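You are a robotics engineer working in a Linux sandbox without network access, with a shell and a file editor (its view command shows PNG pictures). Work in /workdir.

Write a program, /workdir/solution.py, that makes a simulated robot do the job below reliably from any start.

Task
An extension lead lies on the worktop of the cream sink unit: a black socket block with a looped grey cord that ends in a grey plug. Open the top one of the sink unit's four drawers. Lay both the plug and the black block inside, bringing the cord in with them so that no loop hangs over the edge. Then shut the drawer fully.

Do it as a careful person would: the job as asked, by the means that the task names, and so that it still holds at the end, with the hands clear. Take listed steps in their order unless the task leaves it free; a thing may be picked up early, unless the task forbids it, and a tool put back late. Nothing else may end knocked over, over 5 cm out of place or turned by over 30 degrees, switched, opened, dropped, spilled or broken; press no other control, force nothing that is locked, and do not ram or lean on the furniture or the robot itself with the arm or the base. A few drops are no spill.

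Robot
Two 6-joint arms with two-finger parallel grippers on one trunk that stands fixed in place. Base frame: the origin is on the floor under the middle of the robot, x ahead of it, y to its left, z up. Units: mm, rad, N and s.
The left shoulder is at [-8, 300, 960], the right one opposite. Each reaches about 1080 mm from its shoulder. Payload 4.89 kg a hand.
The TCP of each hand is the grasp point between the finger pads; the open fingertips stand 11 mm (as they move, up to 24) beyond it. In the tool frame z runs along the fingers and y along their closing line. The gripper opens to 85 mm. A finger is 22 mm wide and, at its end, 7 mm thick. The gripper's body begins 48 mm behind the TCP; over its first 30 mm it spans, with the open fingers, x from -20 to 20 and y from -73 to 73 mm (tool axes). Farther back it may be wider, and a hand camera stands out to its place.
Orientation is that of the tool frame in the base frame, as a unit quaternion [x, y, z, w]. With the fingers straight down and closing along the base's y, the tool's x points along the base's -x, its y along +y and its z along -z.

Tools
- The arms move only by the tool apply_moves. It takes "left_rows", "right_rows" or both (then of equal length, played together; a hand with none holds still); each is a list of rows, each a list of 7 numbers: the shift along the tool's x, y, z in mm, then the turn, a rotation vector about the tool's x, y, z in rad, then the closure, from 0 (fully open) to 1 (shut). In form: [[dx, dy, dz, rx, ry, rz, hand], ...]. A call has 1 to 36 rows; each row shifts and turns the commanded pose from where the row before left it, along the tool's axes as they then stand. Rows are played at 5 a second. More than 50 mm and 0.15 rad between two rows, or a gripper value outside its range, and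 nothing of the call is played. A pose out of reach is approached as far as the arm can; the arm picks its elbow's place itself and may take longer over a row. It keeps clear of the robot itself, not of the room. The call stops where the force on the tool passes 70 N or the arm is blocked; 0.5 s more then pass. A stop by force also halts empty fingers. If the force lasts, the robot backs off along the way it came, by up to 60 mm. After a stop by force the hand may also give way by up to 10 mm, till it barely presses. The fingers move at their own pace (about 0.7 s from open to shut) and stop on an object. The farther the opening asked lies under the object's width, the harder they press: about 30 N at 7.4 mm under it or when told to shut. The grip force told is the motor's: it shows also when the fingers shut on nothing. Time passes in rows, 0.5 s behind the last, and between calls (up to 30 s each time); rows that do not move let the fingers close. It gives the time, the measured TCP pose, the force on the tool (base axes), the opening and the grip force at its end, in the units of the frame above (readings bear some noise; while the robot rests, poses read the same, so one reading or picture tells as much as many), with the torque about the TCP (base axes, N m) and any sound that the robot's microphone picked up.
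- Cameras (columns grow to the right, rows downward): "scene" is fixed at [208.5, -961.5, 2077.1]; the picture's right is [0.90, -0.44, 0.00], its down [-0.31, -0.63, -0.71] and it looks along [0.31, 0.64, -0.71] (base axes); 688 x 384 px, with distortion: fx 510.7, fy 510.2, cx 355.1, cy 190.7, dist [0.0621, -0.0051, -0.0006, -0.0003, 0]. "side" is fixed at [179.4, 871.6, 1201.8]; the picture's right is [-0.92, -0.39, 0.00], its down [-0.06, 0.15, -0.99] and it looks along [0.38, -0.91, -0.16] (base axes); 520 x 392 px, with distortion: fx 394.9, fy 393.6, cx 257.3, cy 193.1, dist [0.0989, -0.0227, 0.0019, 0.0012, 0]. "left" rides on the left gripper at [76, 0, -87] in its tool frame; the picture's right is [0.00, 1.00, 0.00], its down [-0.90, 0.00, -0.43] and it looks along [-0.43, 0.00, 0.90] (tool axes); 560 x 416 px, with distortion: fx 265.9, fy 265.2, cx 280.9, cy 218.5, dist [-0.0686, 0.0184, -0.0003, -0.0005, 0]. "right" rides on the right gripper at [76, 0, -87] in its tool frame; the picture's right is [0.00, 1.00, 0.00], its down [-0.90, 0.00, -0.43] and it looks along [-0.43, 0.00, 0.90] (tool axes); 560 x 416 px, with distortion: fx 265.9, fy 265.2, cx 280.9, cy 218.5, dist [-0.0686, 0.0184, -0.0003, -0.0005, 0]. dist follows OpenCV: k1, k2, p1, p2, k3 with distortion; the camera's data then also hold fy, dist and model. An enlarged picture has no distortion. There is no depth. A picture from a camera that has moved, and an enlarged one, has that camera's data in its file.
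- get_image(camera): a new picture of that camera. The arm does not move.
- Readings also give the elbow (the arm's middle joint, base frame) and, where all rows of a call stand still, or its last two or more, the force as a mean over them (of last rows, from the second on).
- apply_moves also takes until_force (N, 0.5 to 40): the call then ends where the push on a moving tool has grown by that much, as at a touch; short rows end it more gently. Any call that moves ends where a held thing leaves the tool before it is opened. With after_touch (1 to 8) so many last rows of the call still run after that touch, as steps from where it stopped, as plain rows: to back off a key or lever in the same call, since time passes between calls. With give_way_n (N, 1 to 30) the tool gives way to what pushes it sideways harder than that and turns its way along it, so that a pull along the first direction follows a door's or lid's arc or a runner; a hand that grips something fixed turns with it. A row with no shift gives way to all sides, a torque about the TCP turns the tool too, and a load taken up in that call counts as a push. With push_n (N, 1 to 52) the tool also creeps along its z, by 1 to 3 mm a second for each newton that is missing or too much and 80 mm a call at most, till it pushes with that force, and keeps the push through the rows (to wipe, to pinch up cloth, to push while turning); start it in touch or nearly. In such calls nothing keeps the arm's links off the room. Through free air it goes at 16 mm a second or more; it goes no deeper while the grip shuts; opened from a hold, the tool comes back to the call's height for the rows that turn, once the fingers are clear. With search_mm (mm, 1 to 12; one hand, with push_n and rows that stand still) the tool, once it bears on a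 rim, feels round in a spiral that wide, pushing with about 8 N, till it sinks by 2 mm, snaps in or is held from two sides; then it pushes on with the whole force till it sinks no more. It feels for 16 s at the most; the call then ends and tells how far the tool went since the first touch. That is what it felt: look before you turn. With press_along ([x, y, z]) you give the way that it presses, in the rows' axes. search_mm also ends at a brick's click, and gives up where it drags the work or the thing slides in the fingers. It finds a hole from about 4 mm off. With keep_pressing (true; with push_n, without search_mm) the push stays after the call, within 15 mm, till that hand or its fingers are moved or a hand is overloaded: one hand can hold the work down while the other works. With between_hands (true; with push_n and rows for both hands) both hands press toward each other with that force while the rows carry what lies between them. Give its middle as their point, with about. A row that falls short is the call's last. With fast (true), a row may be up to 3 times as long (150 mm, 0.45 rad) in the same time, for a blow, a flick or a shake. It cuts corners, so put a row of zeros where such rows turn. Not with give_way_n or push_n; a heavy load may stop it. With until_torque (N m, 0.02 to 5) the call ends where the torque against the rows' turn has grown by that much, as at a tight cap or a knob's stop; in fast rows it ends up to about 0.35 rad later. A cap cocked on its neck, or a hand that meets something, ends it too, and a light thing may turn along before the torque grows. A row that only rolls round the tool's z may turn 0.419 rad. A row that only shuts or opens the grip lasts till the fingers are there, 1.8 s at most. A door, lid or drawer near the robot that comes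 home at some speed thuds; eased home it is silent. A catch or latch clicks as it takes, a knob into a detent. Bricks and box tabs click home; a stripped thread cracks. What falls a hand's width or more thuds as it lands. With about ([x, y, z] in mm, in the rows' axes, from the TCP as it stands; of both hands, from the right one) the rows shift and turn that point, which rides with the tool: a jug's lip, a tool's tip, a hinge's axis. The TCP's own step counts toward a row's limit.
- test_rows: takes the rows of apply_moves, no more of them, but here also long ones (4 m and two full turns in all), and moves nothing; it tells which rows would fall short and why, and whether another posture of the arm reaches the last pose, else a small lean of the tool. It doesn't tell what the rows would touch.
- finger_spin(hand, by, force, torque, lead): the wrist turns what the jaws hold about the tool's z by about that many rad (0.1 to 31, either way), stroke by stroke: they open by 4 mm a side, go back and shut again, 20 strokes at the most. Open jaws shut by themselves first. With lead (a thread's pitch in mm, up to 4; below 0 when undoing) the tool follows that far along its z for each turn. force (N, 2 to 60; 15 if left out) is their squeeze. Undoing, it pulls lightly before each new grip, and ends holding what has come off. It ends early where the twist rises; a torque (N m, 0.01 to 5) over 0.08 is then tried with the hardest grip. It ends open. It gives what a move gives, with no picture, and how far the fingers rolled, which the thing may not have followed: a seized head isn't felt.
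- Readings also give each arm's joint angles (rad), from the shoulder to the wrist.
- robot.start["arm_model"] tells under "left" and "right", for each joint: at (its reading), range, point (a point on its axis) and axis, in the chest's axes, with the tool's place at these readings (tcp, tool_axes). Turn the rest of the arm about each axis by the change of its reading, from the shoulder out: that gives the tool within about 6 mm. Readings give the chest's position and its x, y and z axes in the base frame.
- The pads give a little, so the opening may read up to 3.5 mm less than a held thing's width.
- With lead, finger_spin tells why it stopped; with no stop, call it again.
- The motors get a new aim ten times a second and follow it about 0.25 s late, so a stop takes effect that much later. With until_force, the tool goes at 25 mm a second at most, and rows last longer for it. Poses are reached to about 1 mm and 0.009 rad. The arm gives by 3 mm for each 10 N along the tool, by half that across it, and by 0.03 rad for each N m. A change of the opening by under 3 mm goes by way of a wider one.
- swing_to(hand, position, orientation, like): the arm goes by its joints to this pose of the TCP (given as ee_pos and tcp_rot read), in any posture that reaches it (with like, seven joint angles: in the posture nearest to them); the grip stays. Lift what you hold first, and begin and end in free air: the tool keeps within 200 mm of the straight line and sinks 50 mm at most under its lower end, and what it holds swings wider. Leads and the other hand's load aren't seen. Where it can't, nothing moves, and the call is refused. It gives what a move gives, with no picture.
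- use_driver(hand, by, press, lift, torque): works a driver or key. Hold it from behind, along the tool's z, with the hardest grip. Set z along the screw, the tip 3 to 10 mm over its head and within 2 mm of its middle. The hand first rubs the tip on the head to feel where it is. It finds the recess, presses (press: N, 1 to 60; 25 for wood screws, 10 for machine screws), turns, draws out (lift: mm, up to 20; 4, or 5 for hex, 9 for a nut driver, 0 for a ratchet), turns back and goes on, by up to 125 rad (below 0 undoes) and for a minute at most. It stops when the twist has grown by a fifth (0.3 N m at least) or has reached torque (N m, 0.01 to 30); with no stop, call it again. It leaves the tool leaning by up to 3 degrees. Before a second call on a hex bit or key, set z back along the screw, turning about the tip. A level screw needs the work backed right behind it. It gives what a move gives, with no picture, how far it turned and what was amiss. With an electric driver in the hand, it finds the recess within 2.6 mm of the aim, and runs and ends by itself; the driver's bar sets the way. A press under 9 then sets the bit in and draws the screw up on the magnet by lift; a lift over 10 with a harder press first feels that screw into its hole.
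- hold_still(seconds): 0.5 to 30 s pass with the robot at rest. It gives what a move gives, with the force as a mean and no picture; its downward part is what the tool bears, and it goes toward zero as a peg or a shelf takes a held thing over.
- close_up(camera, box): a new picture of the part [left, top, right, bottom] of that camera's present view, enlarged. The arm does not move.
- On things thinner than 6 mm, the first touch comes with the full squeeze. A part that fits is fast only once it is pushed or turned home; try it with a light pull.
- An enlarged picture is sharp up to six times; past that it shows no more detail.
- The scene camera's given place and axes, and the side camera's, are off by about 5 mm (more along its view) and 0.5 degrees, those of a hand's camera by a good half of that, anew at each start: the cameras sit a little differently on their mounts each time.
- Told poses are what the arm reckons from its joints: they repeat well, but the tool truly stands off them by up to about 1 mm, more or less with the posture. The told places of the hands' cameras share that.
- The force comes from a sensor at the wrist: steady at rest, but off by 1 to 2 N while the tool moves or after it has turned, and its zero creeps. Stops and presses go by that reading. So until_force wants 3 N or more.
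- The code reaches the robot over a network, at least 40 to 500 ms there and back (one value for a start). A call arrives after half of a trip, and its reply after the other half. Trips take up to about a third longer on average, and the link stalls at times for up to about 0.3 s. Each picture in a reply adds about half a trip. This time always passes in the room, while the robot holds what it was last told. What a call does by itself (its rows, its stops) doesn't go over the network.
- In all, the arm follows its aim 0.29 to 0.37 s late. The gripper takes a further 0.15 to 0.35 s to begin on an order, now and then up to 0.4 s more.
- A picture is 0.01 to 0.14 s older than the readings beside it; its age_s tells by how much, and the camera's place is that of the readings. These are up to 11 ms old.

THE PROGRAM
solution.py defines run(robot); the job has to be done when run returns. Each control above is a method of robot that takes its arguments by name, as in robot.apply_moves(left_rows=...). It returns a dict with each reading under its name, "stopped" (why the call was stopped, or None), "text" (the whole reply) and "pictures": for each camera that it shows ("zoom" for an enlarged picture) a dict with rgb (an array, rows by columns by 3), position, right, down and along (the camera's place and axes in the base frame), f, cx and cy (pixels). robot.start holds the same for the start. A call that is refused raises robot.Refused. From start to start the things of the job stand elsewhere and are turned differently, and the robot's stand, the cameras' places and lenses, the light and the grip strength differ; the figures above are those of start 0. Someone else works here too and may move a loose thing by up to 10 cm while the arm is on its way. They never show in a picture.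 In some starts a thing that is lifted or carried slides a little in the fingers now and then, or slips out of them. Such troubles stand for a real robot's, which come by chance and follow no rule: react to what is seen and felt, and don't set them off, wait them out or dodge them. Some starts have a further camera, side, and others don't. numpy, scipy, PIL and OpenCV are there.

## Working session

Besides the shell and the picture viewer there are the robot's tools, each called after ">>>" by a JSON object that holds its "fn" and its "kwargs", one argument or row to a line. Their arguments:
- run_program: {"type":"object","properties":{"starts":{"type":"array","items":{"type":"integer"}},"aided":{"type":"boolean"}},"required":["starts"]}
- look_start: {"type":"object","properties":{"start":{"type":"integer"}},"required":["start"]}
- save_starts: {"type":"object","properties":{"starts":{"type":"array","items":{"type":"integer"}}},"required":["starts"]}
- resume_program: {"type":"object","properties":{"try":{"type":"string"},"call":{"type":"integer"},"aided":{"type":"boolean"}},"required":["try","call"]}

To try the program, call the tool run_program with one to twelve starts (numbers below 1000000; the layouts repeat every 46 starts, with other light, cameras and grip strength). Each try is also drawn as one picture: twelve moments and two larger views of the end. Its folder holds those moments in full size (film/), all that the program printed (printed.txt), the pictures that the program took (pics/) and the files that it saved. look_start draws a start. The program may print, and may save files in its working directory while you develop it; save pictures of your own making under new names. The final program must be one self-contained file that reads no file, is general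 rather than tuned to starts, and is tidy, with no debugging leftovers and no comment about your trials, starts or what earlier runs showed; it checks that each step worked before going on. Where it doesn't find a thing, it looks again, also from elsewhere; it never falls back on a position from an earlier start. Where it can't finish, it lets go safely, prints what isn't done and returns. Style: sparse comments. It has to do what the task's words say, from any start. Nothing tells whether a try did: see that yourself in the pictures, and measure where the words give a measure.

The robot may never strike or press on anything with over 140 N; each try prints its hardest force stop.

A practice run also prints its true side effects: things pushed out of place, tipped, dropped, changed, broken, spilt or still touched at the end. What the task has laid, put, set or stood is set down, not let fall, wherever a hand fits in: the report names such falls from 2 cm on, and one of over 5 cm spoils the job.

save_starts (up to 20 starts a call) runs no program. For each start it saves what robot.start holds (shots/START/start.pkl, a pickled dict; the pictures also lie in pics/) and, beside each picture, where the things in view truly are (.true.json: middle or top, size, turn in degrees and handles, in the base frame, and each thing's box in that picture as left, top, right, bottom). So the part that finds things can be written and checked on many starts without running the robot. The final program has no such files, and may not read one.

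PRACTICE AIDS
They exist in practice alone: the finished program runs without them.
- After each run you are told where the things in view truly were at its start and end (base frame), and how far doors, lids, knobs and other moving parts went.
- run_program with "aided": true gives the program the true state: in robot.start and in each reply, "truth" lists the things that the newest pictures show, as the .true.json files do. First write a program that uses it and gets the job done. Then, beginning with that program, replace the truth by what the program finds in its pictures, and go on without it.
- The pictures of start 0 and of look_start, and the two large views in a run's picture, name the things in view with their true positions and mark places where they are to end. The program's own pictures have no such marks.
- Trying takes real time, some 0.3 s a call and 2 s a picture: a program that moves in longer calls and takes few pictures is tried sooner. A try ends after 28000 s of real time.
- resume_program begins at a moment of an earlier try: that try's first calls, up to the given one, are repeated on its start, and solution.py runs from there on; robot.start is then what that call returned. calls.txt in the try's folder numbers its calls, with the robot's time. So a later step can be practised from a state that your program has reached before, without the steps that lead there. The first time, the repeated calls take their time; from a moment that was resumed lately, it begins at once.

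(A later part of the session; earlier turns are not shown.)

```bash
cd /workdir; cmp solution.py dev/final_v1.py && echo same; ls runs | tail -15; cat runs/025_start*/printed.txt; python3 dev/chk.py 025; cat dev/chk.py
```

```text
same
024_start159
024_start160
024_start161
025_start162
025_start163
025_start164
025_start165
025_start166
025_start167
025_start168
025_start169
025_start170
025_start171
025_start172
025_start173
# chk.py RUN : for each start, a late picture into the open drawer and the end view
import sys,glob,cv2,numpy as np,os
tiles=[]
for d in sorted(glob.glob('/workdir/runs/%s_start*'%sys.argv[1]),key=lambda d:int(d.split('start')[1])):
    P=[f for f in sorted(glob.glob(d+'/pics/*.png')) if f.endswith('left.png')]
    a=cv2.imread(P[-2]); a=np.clip(a*(200/np.percentile(a,90)),0,255).astype(np.uint8)[:360]
    a=cv2.resize(a,(280,180),interpolation=cv2.INTER_AREA)
    b=cv2.imread(d+'/film.png'); b=cv2.resize(b[-380:-20,:640],(240,135),interpolation=cv2.INTER_AREA)
    b=np.vstack([b,np.zeros((45,240,3),np.uint8)]); cv2.putText(b,d.split('start')[1],(5,165),0,0.7,(0,255,255),2)
    tiles.append(np.hstack([a,b]))
while len(tiles)%3: tiles.append(tiles[0]*0)
cv2.imwrite('/workdir/v/m.png',np.vstack([np.hstack(tiles[k:k+3]) for k in range(0,len(tiles),3)]))
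```

View /workdir/v/m.png

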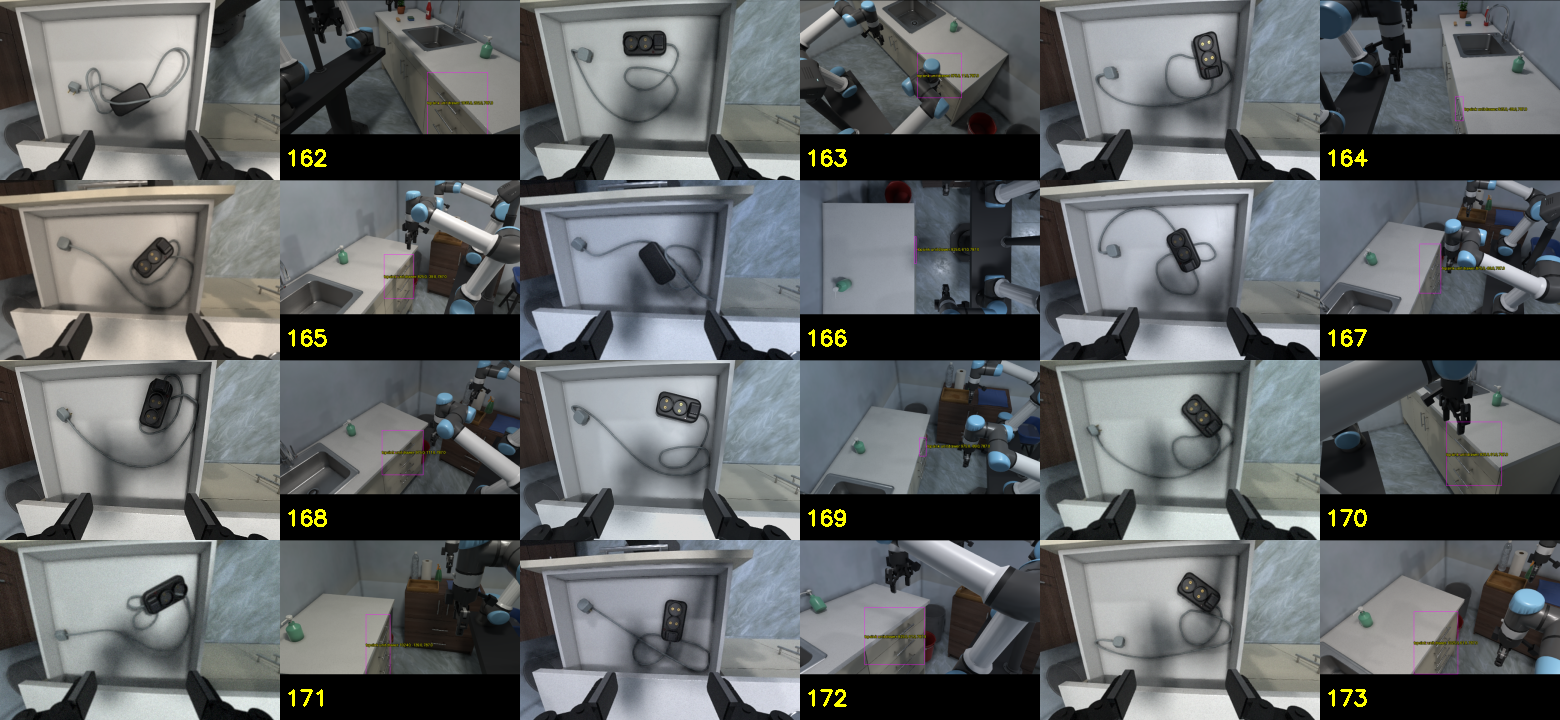

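>>> {"fn": "run_program", "kwargs": {
  "starts": [174,175,176,177,178,179,180,181,182,183]
}}

```text
start 174: the program ran to its end; ended at 590 s after 250 calls; force stops 0; side effects: none; picture: runs/026_start174/film.png
truly, at the start (base frame, mm): top sink unit drawer middle [975.0, -189.0, 787.0], slid to 0.0 (shut 0.0, open 475.0); extension plug middle [1119.0, -46.0, 926.0], turned 78.0 degrees; extension block middle [1037.0, 444.0, 769.0], turned -61.0 degrees
truly, at the end (base frame, mm): top sink unit drawer middle [975.0, -189.0, 787.0], slid to 0.0 (shut 0.0, open 475.0); extension plug middle [1228.0, -412.0, 790.0], turned 135.0 degrees; extension block middle [1043.0, -2.0, 799.0], turned 165.0 degrees
truly, parts that move: top sink unit drawer slides from 0 (shut) to 475 (open) mm: 0 at the start, 0 to 457.5 on the way, 0 at the end; second sink unit drawer slides from 0 (shut) to 475 (open) mm: 0 at the start, 0 to 0 on the way, 0 at the end; third sink unit drawer slides from 0 (shut) to 475 (open) mm: 0 at the start, 0 to 0 on the way, 0 at the end; soap pump slides from 0 (shut) to 13 (open) mm: -0 at the start, -0 to -0 on the way, -0 at the end; tap spout turns from 0 (shut) to 60 (open) degrees: 0 at the start, 0 to 0 on the way, 0 at the end; tap lever turns from 0 (shut) to 40 (open) degrees: -0 at the start, -0 to -0 on the way, -0 at the end; right sink unit sink cupboard door turns from 0 (shut) to 94 (open) degrees: 0 at the start, 0 to 0 on the way, 0 at the end; extension block switch turns from -10 (shut) to 10 (open) degrees: -9.4 at the start, -9.6 to -9.3 on the way, -9.6 at the end

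start 175: the program ran to its end; ended at 164 s after 63 calls; force stops 0; side effects: none; picture: runs/026_start175/film.png
truly, at the start (base frame, mm): top sink unit drawer middle [1124.0, -139.0, 787.0], slid to 0.0 (shut 0.0, open 475.0); extension plug middle [1018.0, -105.0, 930.0], turned -110.0 degrees; extension block middle [955.0, 234.0, 933.0], turned -3.0 degrees
truly, at the end (base frame, mm): top sink unit drawer middle [1124.0, -139.0, 787.0], slid to 0.0 (shut 0.0, open 475.0); extension plug middle [1074.0, -315.0, 788.0], turned -107.0 degrees; extension block middle [1069.0, 26.0, 794.0], turned -14.0 degrees
truly, parts that move: top sink unit drawer slides from 0 (shut) to 475 (open) mm: 0 at the start, 0 to 463.4 on the way, 0 at the end; extension block switch turns from -10 (shut) to 10 (open) degrees: -10 at the start, -10 to -10 on the way, -10 at the end; second sink unit drawer slides from 0 (shut) to 475 (open) mm: 0 at the start, 0 to 0 on the way, 0 at the end; third sink unit drawer slides from 0 (shut) to 475 (open) mm: 0 at the start, 0 to 0 on the way, 0 at the end; soap pump slides from 0 (shut) to 13 (open) mm: -0 at the start, -0 to -0 on the way, -0 at the end

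start 176: the program ran to its end; ended at 241 s after 92 calls; force stops 0; side effects: none; picture: runs/026_start176/film.png
truly, at the start (base frame, mm): top sink unit drawer middle [825.0, -89.0, 787.0], slid to 0.0 (shut 0.0, open 475.0); extension plug middle [888.0, -175.0, 930.0], turned 95.0 degrees; extension block middle [648.0, -38.0, 948.0], turned -125.0 degrees; extension block switch middle [600.0, -61.0, 942.0], turned to -10.0 degrees (shut -10.0, open 10.0); extension lead middle [805.0, -8.0, 930.0]
truly, at the end (base frame, mm): top sink unit drawer middle [825.0, -89.0, 787.0], slid to 0.0 (shut 0.0, open 475.0); extension plug middle [726.0, -181.0, 788.0], turned 74.0 degrees; extension block middle [745.0, 106.0, 799.0], turned -156.0 degrees
truly, parts that move: top sink unit drawer slides from 0 (shut) to 475 (open) mm: 0 at the start, 0 to 360.9 on the way, 0 at the end; extension block switch turns from -10 (shut) to 10 (open) degrees: -10 at the start, -10 to -10 on the way, -10 at the end; second sink unit drawer slides from 0 (shut) to 475 (open) mm: 0 at the start, 0 to 0 on the way, 0 at the end; third sink unit drawer slides from 0 (shut) to 475 (open) mm: 0 at the start, 0 to 0 on the way, 0 at the end; soap pump slides from 0 (shut) to 13 (open) mm: -0 at the start, -0 to -0 on the way, -0 at the end

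start 177: the program ran to its end; ended at 202 s after 93 calls; force stops 0; side effects: none; picture: runs/026_start177/film.png
truly, at the start (base frame, mm): top sink unit drawer middle [1105.0, 132.0, 787.0], slid to 0.0 (shut 0.0, open 475.0); extension plug middle [1002.0, -10.0, 928.0], turned 64.0 degrees; extension block middle [790.0, 229.0, 933.0], turned 58.0 degrees; extension block switch middle [814.0, 268.0, 959.0], turned to -10.0 degrees (shut -10.0, open 10.0)
truly, at the end (base frame, mm): top sink unit drawer middle [1105.0, 132.0, 787.0], slid to 0.0 (shut 0.0, open 475.0); extension plug middle [1168.0, -34.0, 786.0], turned 68.0 degrees; extension block middle [942.0, 204.0, 790.0], turned 61.0 degrees
truly, parts that move: top sink unit drawer slides from 0 (shut) to 475 (open) mm: 0 at the start, 0 to 461.8 on the way, 0 at the end; extension block switch turns from -10 (shut) to 10 (open) degrees: -10 at the start, -10 to -10 on the way, -10 at the end; second sink unit drawer slides from 0 (shut) to 475 (open) mm: 0 at the start, 0 to 0 on the way, 0 at the end; third sink unit drawer slides from 0 (shut) to 475 (open) mm: 0 at the start, 0 to 0 on the way, 0 at the end; soap pump slides from 0 (shut) to 13 (open) mm: -0 at the start, -0 to -0 on the way, -0 at the end

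start 178: the program ran to its end; ended at 169 s after 65 calls; force stops 0; side effects: none; picture: runs/026_start178/film.png
truly, at the start (base frame, mm): top sink unit drawer middle [925.0, -39.0, 787.0], slid to 0.0 (shut 0.0, open 475.0); extension plug middle [950.0, -230.0, 926.0], turned 98.0 degrees; extension block middle [746.0, 106.0, 933.0], turned 88.0 degrees; extension block switch middle [747.0, 152.0, 959.0], turned to -10.0 degrees (shut -10.0, open 10.0)
truly, at the end (base frame, mm): top sink unit drawer middle [925.0, -39.0, 787.0], slid to 0.0 (shut 0.0, open 475.0); extension plug middle [851.0, -205.0, 783.0], turned 67.0 degrees; extension block middle [853.0, 98.0, 797.0], turned 58.0 degrees
truly, parts that move: top sink unit drawer slides from 0 (shut) to 475 (open) mm: 0 at the start, 0 to 460.6 on the way, 0 at the end; extension block switch turns from -10 (shut) to 10 (open) degrees: -10 at the start, -10 to -10 on the way, -10 at the end; second sink unit drawer slides from 0 (shut) to 475 (open) mm: 0 at the start, 0 to 0 on the way, 0 at the end; third sink unit drawer slides from 0 (shut) to 475 (open) mm: 0 at the start, 0 to 0 on the way, 0 at the end; soap pump slides from 0 (shut) to 13 (open) mm: -0 at the start, -0 to -0 on the way, -0 at the end

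start 179: the program ran to its end; ended at 335 s after 151 calls; force stops 0; side effects: none; picture: runs/026_start179/film.png
truly, at the start (base frame, mm): top sink unit drawer middle [925.0, -39.0, 787.0], slid to 0.0 (shut 0.0, open 475.0); extension plug middle [909.0, -377.0, 932.0], turned 48.0 degrees; extension block middle [1125.0, 60.0, 942.0], turned 64.0 degrees
truly, at the end (base frame, mm): top sink unit drawer middle [925.0, -39.0, 787.0], slid to -0.0 (shut 0.0, open 475.0); extension plug middle [772.0, -272.0, 789.0], turned 56.0 degrees; extension block middle [1013.0, 30.0, 799.0], turned 28.0 degrees
truly, parts that move: top sink unit drawer slides from 0 (shut) to 475 (open) mm: 0 at the start, 0 to 462.5 on the way, -0 at the end; second sink unit drawer slides from 0 (shut) to 475 (open) mm: 0 at the start, 0 to 0 on the way, 0 at the end; third sink unit drawer slides from 0 (shut) to 475 (open) mm: 0 at the start, 0 to 0 on the way, 0 at the end; soap pump slides from 0 (shut) to 13 (open) mm: -0 at the start, -0 to -0 on the way, -0 at the end; tap spout turns from 0 (shut) to 60 (open) degrees: 0 at the start, 0 to 0 on the way, 0 at the end; extension block switch turns from -10 (shut) to 10 (open) degrees: 3.8 at the start, 3.8 to 3.8 on the way, 3.8 at the end

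start 180: the program ran to its end; ended at 242 s after 92 calls; force stops 0; side effects: none; picture: runs/026_start180/film.png
truly, at the start (base frame, mm): top sink unit drawer middle [825.0, 61.0, 787.0], slid to 0.0 (shut 0.0, open 475.0); extension plug middle [946.0, -175.0, 926.0], turned 94.0 degrees; extension block middle [649.0, 184.0, 933.0], turned -22.0 degrees; extension block switch middle [692.0, 167.0, 959.0], turned to -10.0 degrees (shut -10.0, open 10.0)
truly, at the end (base frame, mm): top sink unit drawer middle [825.0, 61.0, 787.0], slid to -0.0 (shut 0.0, open 475.0); extension plug middle [673.0, -166.0, 785.0], turned 49.0 degrees; extension block middle [764.0, 196.0, 790.0], turned -57.0 degrees
truly, parts that move: top sink unit drawer slides from 0 (shut) to 475 (open) mm: 0 at the start, 0 to 360.1 on the way, -0 at the end; extension block switch turns from -10 (shut) to 10 (open) degrees: -10 at the start, -10 to -10 on the way, -10 at the end; second sink unit drawer slides from 0 (shut) to 475 (open) mm: 0 at the start, 0 to 0 on the way, 0 at the end; third sink unit drawer slides from 0 (shut) to 475 (open) mm: 0 at the start, 0 to 0 on the way, 0 at the end; soap pump slides from 0 (shut) to 13 (open) mm: -0 at the start, -0 to -0 on the way, -0 at the end

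start 181: the program ran to its end; ended at 148 s after 63 calls; force stops 0; side effects: none; picture: runs/026_start181/film.png
truly, at the start (base frame, mm): top sink unit drawer middle [875.0, -289.0, 787.0], slid to 0.0 (shut 0.0, open 475.0); extension plug middle [1029.0, -460.0, 931.0], turned -128.0 degrees; extension block middle [723.0, -188.0, 953.0], turned -174.0 degrees; extension block switch middle [675.0, -167.0, 949.0], turned to -10.0 degrees (shut -10.0, open 10.0)
truly, at the end (base frame, mm): top sink unit drawer middle [875.0, -289.0, 787.0], slid to -0.0 (shut 0.0, open 475.0); extension plug middle [888.0, -476.0, 790.0], turned -170.0 degrees; extension block middle [806.0, -120.0, 815.0], turned 145.0 degrees
truly, parts that move: top sink unit drawer slides from 0 (shut) to 475 (open) mm: 0 at the start, 0 to 309.3 on the way, -0 at the end; extension block switch turns from -10 (shut) to 10 (open) degrees: -10 at the start, -10 to -10 on the way, -10 at the end; second sink unit drawer slides from 0 (shut) to 475 (open) mm: 0 at the start, 0 to 0 on the way, 0 at the end; third sink unit drawer slides from 0 (shut) to 475 (open) mm: 0 at the start, 0 to 0 on the way, 0 at the end; soap pump slides from 0 (shut) to 13 (open) mm: -0 at the start, -0 to -0 on the way, -0 at the end

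start 182: the program ran to its end; ended at 164 s after 61 calls; force stops 0; side effects: none; picture: runs/026_start182/film.png
truly, at the start (base frame, mm): top sink unit drawer middle [875.0, 11.0, 787.0], slid to 0.0 (shut 0.0, open 475.0); extension plug middle [666.0, -14.0, 930.0], turned 148.0 degrees; extension block middle [855.0, 169.0, 941.0], turned 109.0 degrees; extension block switch middle [837.0, 211.0, 967.0], turned to -10.0 degrees (shut -10.0, open 10.0); extension lead middle [823.0, 210.0, 925.0]
truly, at the end (base frame, mm): top sink unit drawer middle [875.0, 11.0, 787.0], slid to 0.0 (shut 0.0, open 475.0); extension plug middle [890.0, -161.0, 788.0], turned -166.0 degrees; extension block middle [883.0, 98.0, 798.0], turned 152.0 degrees
truly, parts that move: top sink unit drawer slides from 0 (shut) to 475 (open) mm: 0 at the start, 0 to 412.3 on the way, 0 at the end; extension block switch turns from -10 (shut) to 10 (open) degrees: -10 at the start, -10 to -10 on the way, -10 at the end; second sink unit drawer slides from 0 (shut) to 475 (open) mm: 0 at the start, 0 to 0 on the way, 0 at the end; third sink unit drawer slides from 0 (shut) to 475 (open) mm: 0 at the start, 0 to 0 on the way, 0 at the end; soap pump slides from 0 (shut) to 13 (open) mm: -0 at the start, -0 to -0 on the way, -0 at the end

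start 183: the program ran to its end; ended at 145 s after 63 calls; force stops 0; side effects: none; picture: runs/026_start183/film.png
truly, at the start (base frame, mm): top sink unit drawer middle [825.0, 11.0, 787.0], slid to 0.0 (shut 0.0, open 475.0); extension plug middle [643.0, -199.0, 931.0], turned -5.0 degrees; extension block middle [782.0, 424.0, 942.0], turned 162.0 degrees; extension lead middle [780.0, 187.0, 932.0]
truly, at the end (base frame, mm): top sink unit drawer middle [825.0, 11.0, 787.0], slid to 0.0 (shut 0.0, open 475.0); extension plug middle [751.0, -208.0, 789.0], turned -31.0 degrees; extension block middle [764.0, 136.0, 801.0], turned 159.0 degrees
truly, parts that move: top sink unit drawer slides from 0 (shut) to 475 (open) mm: 0 at the start, 0 to 363.9 on the way, 0 at the end; second sink unit drawer slides from 0 (shut) to 475 (open) mm: 0 at the start, 0 to 0 on the way, 0 at the end; third sink unit drawer slides from 0 (shut) to 475 (open) mm: 0 at the start, 0 to 0 on the way, 0 at the end; soap pump slides from 0 (shut) to 13 (open) mm: -0 at the start, -0 to -0 on the way, -0 at the end; tap spout turns from 0 (shut) to 60 (open) degrees: 0 at the start, 0 to 0 on the way, 0 at the end; extension block switch turns from -10 (shut) to 10 (open) degrees: -9.6 at the start, -9.6 to -9.5 on the way, -9.5 at the end; tap lever turns from 0 (shut) to 40 (open) degrees: -0 at the start, -0 to -0 on the way, -0 at the end
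```

```bash
cd /workdir; for d in runs/026_start*; do echo "$d: $(cat $d/printed.txt)"; done; python3 dev/chk.py 026; ls runs/026_start174; head -5 runs/026_start174/calls.txt; grep -il "left the tool\|thud" runs/02[3-6]_start*/calls.txt
```

```text
runs/026_start174: 
runs/026_start175: 
runs/026_start176: 
runs/026_start177: 
runs/026_start178: 
runs/026_start179: 
runs/026_start180: 
runs/026_start181: 
runs/026_start182: 
runs/026_start183: 
calls.txt
film
film.png
pics
printed.txt
solution.py
1 2.4 s apply_moves
2 2.6 s get_image
3 2.9 s get_image
4 13.4 s apply_moves
5 18.3 s apply_moves
```

View /workdir/v/m.png

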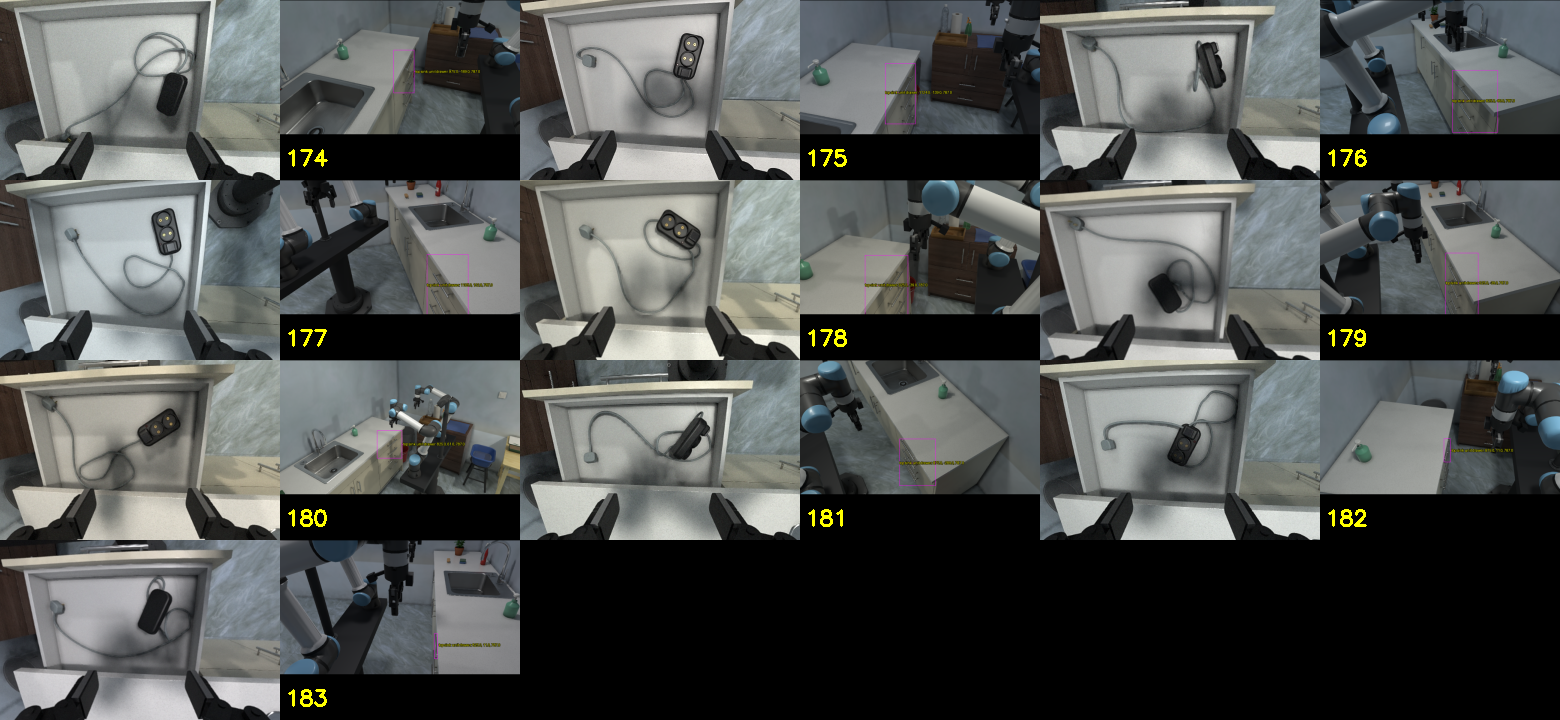

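View /workdir/runs/026_start174/film.png

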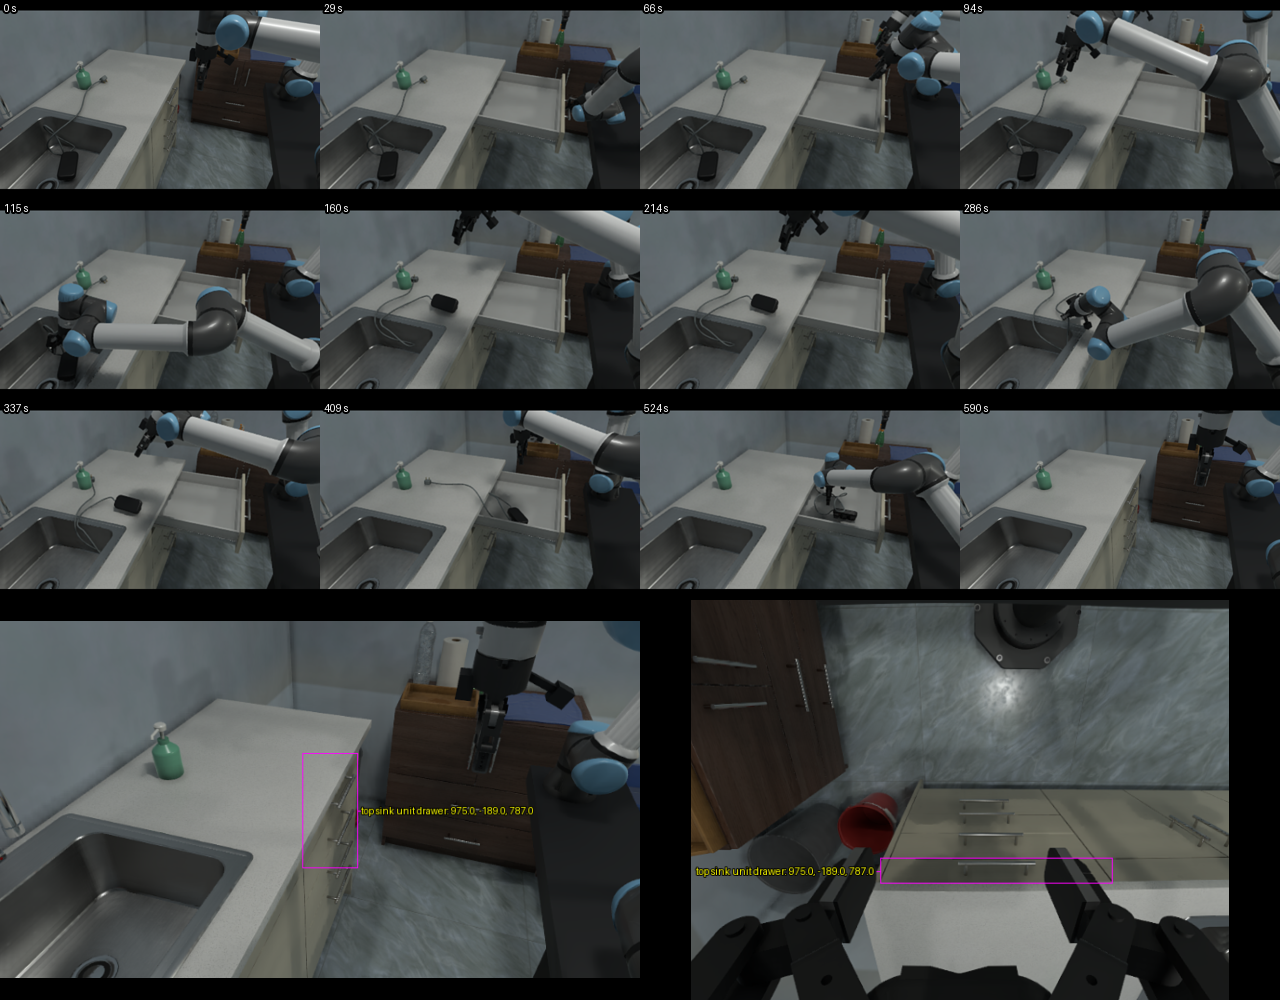

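```bash
cd /workdir; python3 - <<'E'
import cv2,numpy as np
T=[cv2.imread(f'runs/026_start{s}/film.png')[:595] for s in (176,179,180)]
cv2.imwrite('v/m2.png',np.vstack(T))
E
cmp solution.py runs/026_start183/solution.py && echo same; wc -l solution.py; grep -n "open(\|truth\|imwrite\|pickle\|np.load\|note(" solution.py; grep -n "#" solution.py | head -40; grep -n -i "start\b" solution.py | head -30; python3 -m pyflakes solution.py 2>&1 | head
```

```text
same
1827 solution.py
98:# ---------------------------------------------------------------- pictures
202:# ---------------------------------------------------------------- the sink unit
373:# ---------------------------------------------------------------- the block
496:# ---------------------------------------------------------------- the cord
649:# ---------------------------------------------------------------- the plug
724:# ---------------------------------------------------------------- the arms
908:# ---------------------------------------------------------------- grasps and places
1053:# ---------------------------------------------------------------- what is where, and what can be done
1152:    # ------------------------------------------------------------ room for the hands
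1213:    # ------------------------------------------------------------ laying the ends in
1310:    # ------------------------------------------------------------ the cord
1368:    # ------------------------------------------------------------ ends that cannot be taken where they lie
1431:# ---------------------------------------------------------------- the job
1438:# Camera places and targets (u, v, z) for the left and the right hand.
1463:    # ------------------------------------------------------------ looking
1510:    # ------------------------------------------------------------ the drawer
1599:    # ------------------------------------------------------------ taking and letting go
1648:    # ------------------------------------------------------------ the plug and the block
1740:    # ------------------------------------------------------------ moving the cord, or one end by itself
1762:    # ------------------------------------------------------------ the whole
822:        self.robot, self.now = robot, dict(robot.start)
850:                start = last[hand]
852:                    pose, before = start.toward(goal, k / count), last[hand]
864:        start = self.pose(hand)
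865:        middle = start.toward(goal, 0.5)
866:        ends = posture(hand, start, 900), posture(hand, goal, 900)
871:        return [in_reach(hand, pose) for pose in (start.toward(middle, 0.5), middle, middle.toward(goal, 0.5))] + [goal]
1196:        start = block.to_base((75, 0, 0)) if name == "block" and block else self.place_of(name)
1198:        spots = [(np.linalg.norm(chain[k] - start), chain, k) for chain in self.chains for k in range(1, len(chain), 3)
1217:        block, origin, start = self.ends["block"], self.place_of(name), posture(hand, grasp.pose)[0]
1235:                    and abs(posture(hand, pose)[0] - start) < 180):
1566:        (hand, twist), start, shallow = self.handle_grip, self.unit.travel, self.take_handle()
1567:        stops = np.linspace(start, goal, int(abs(goal - start) / 25) + 2)[1:]
python3.13: No module named pyflakes
```

View /workdir/v/m2.png

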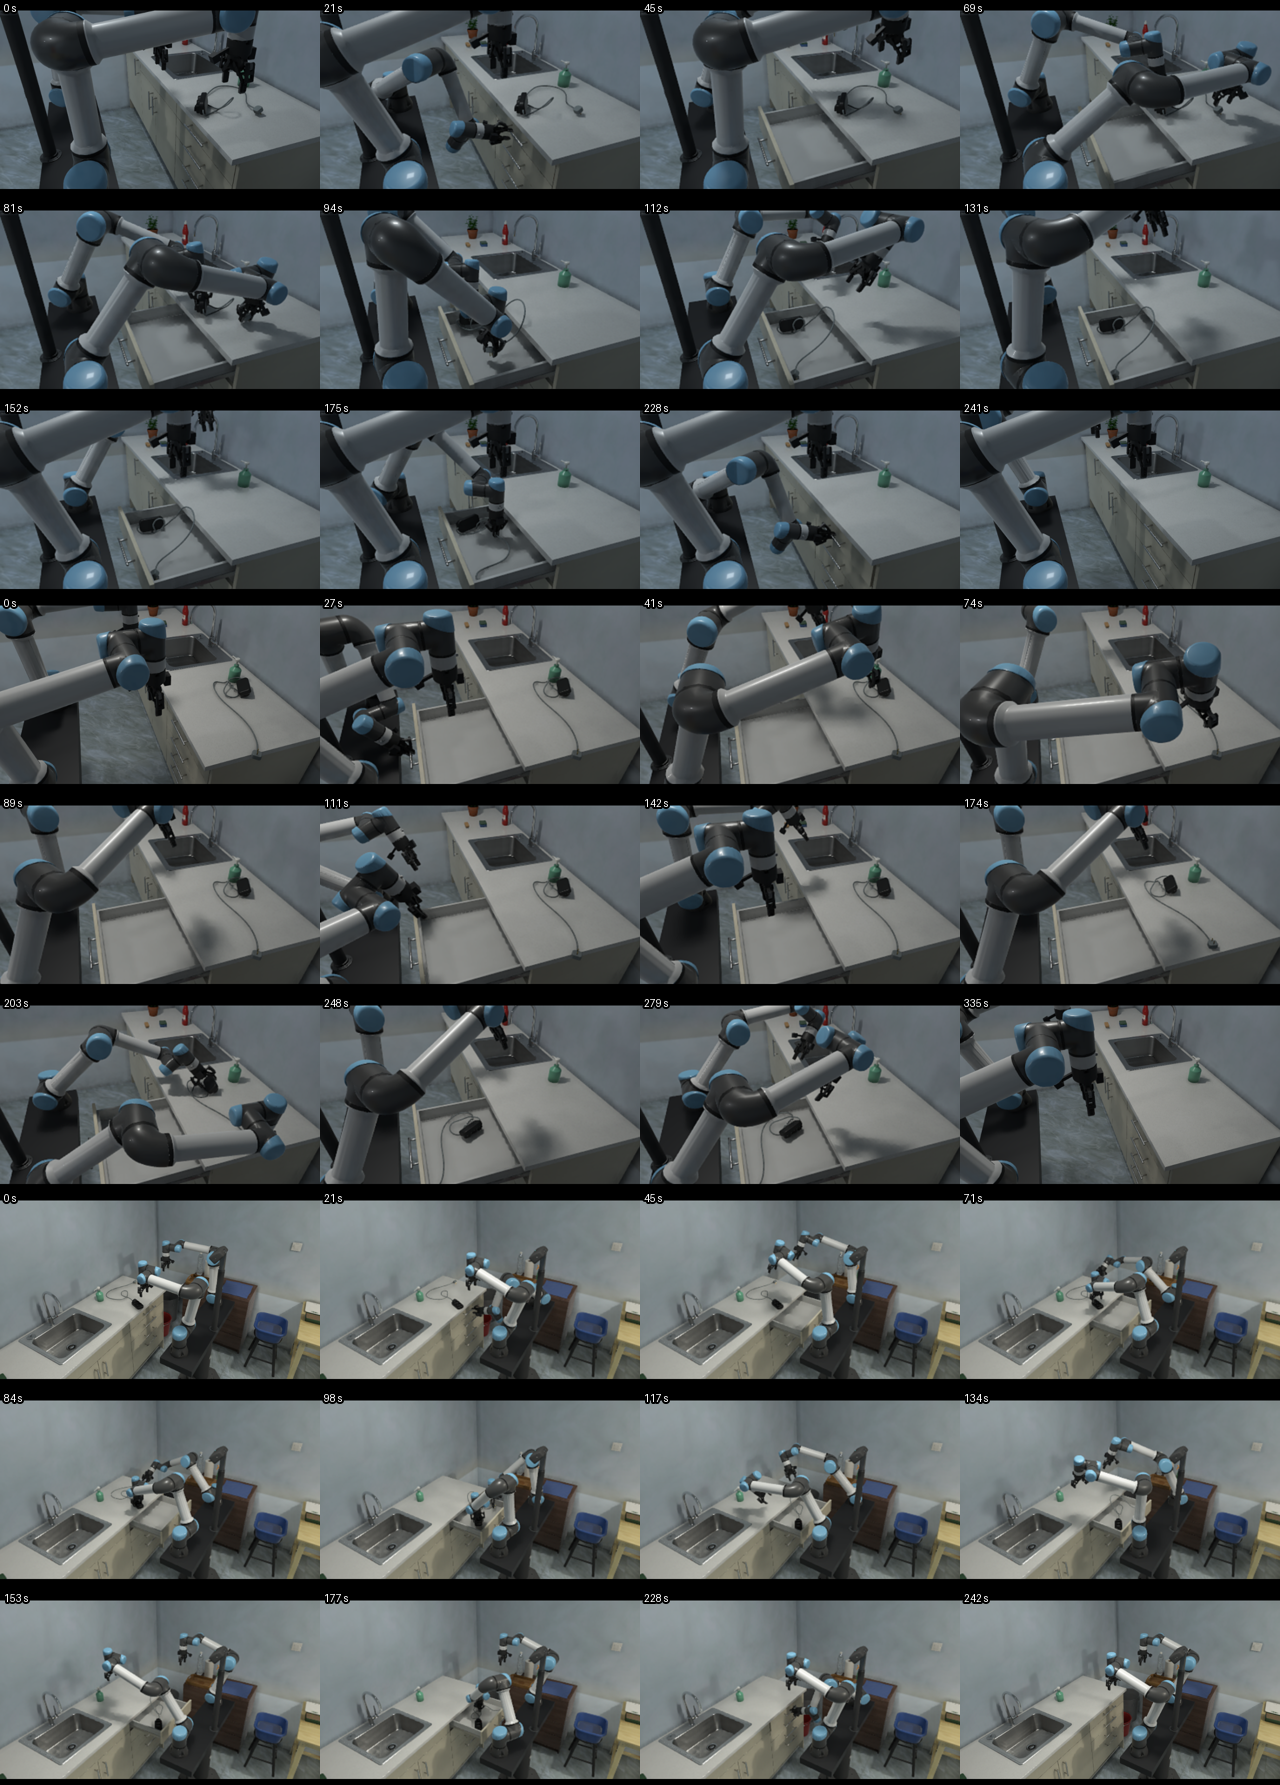

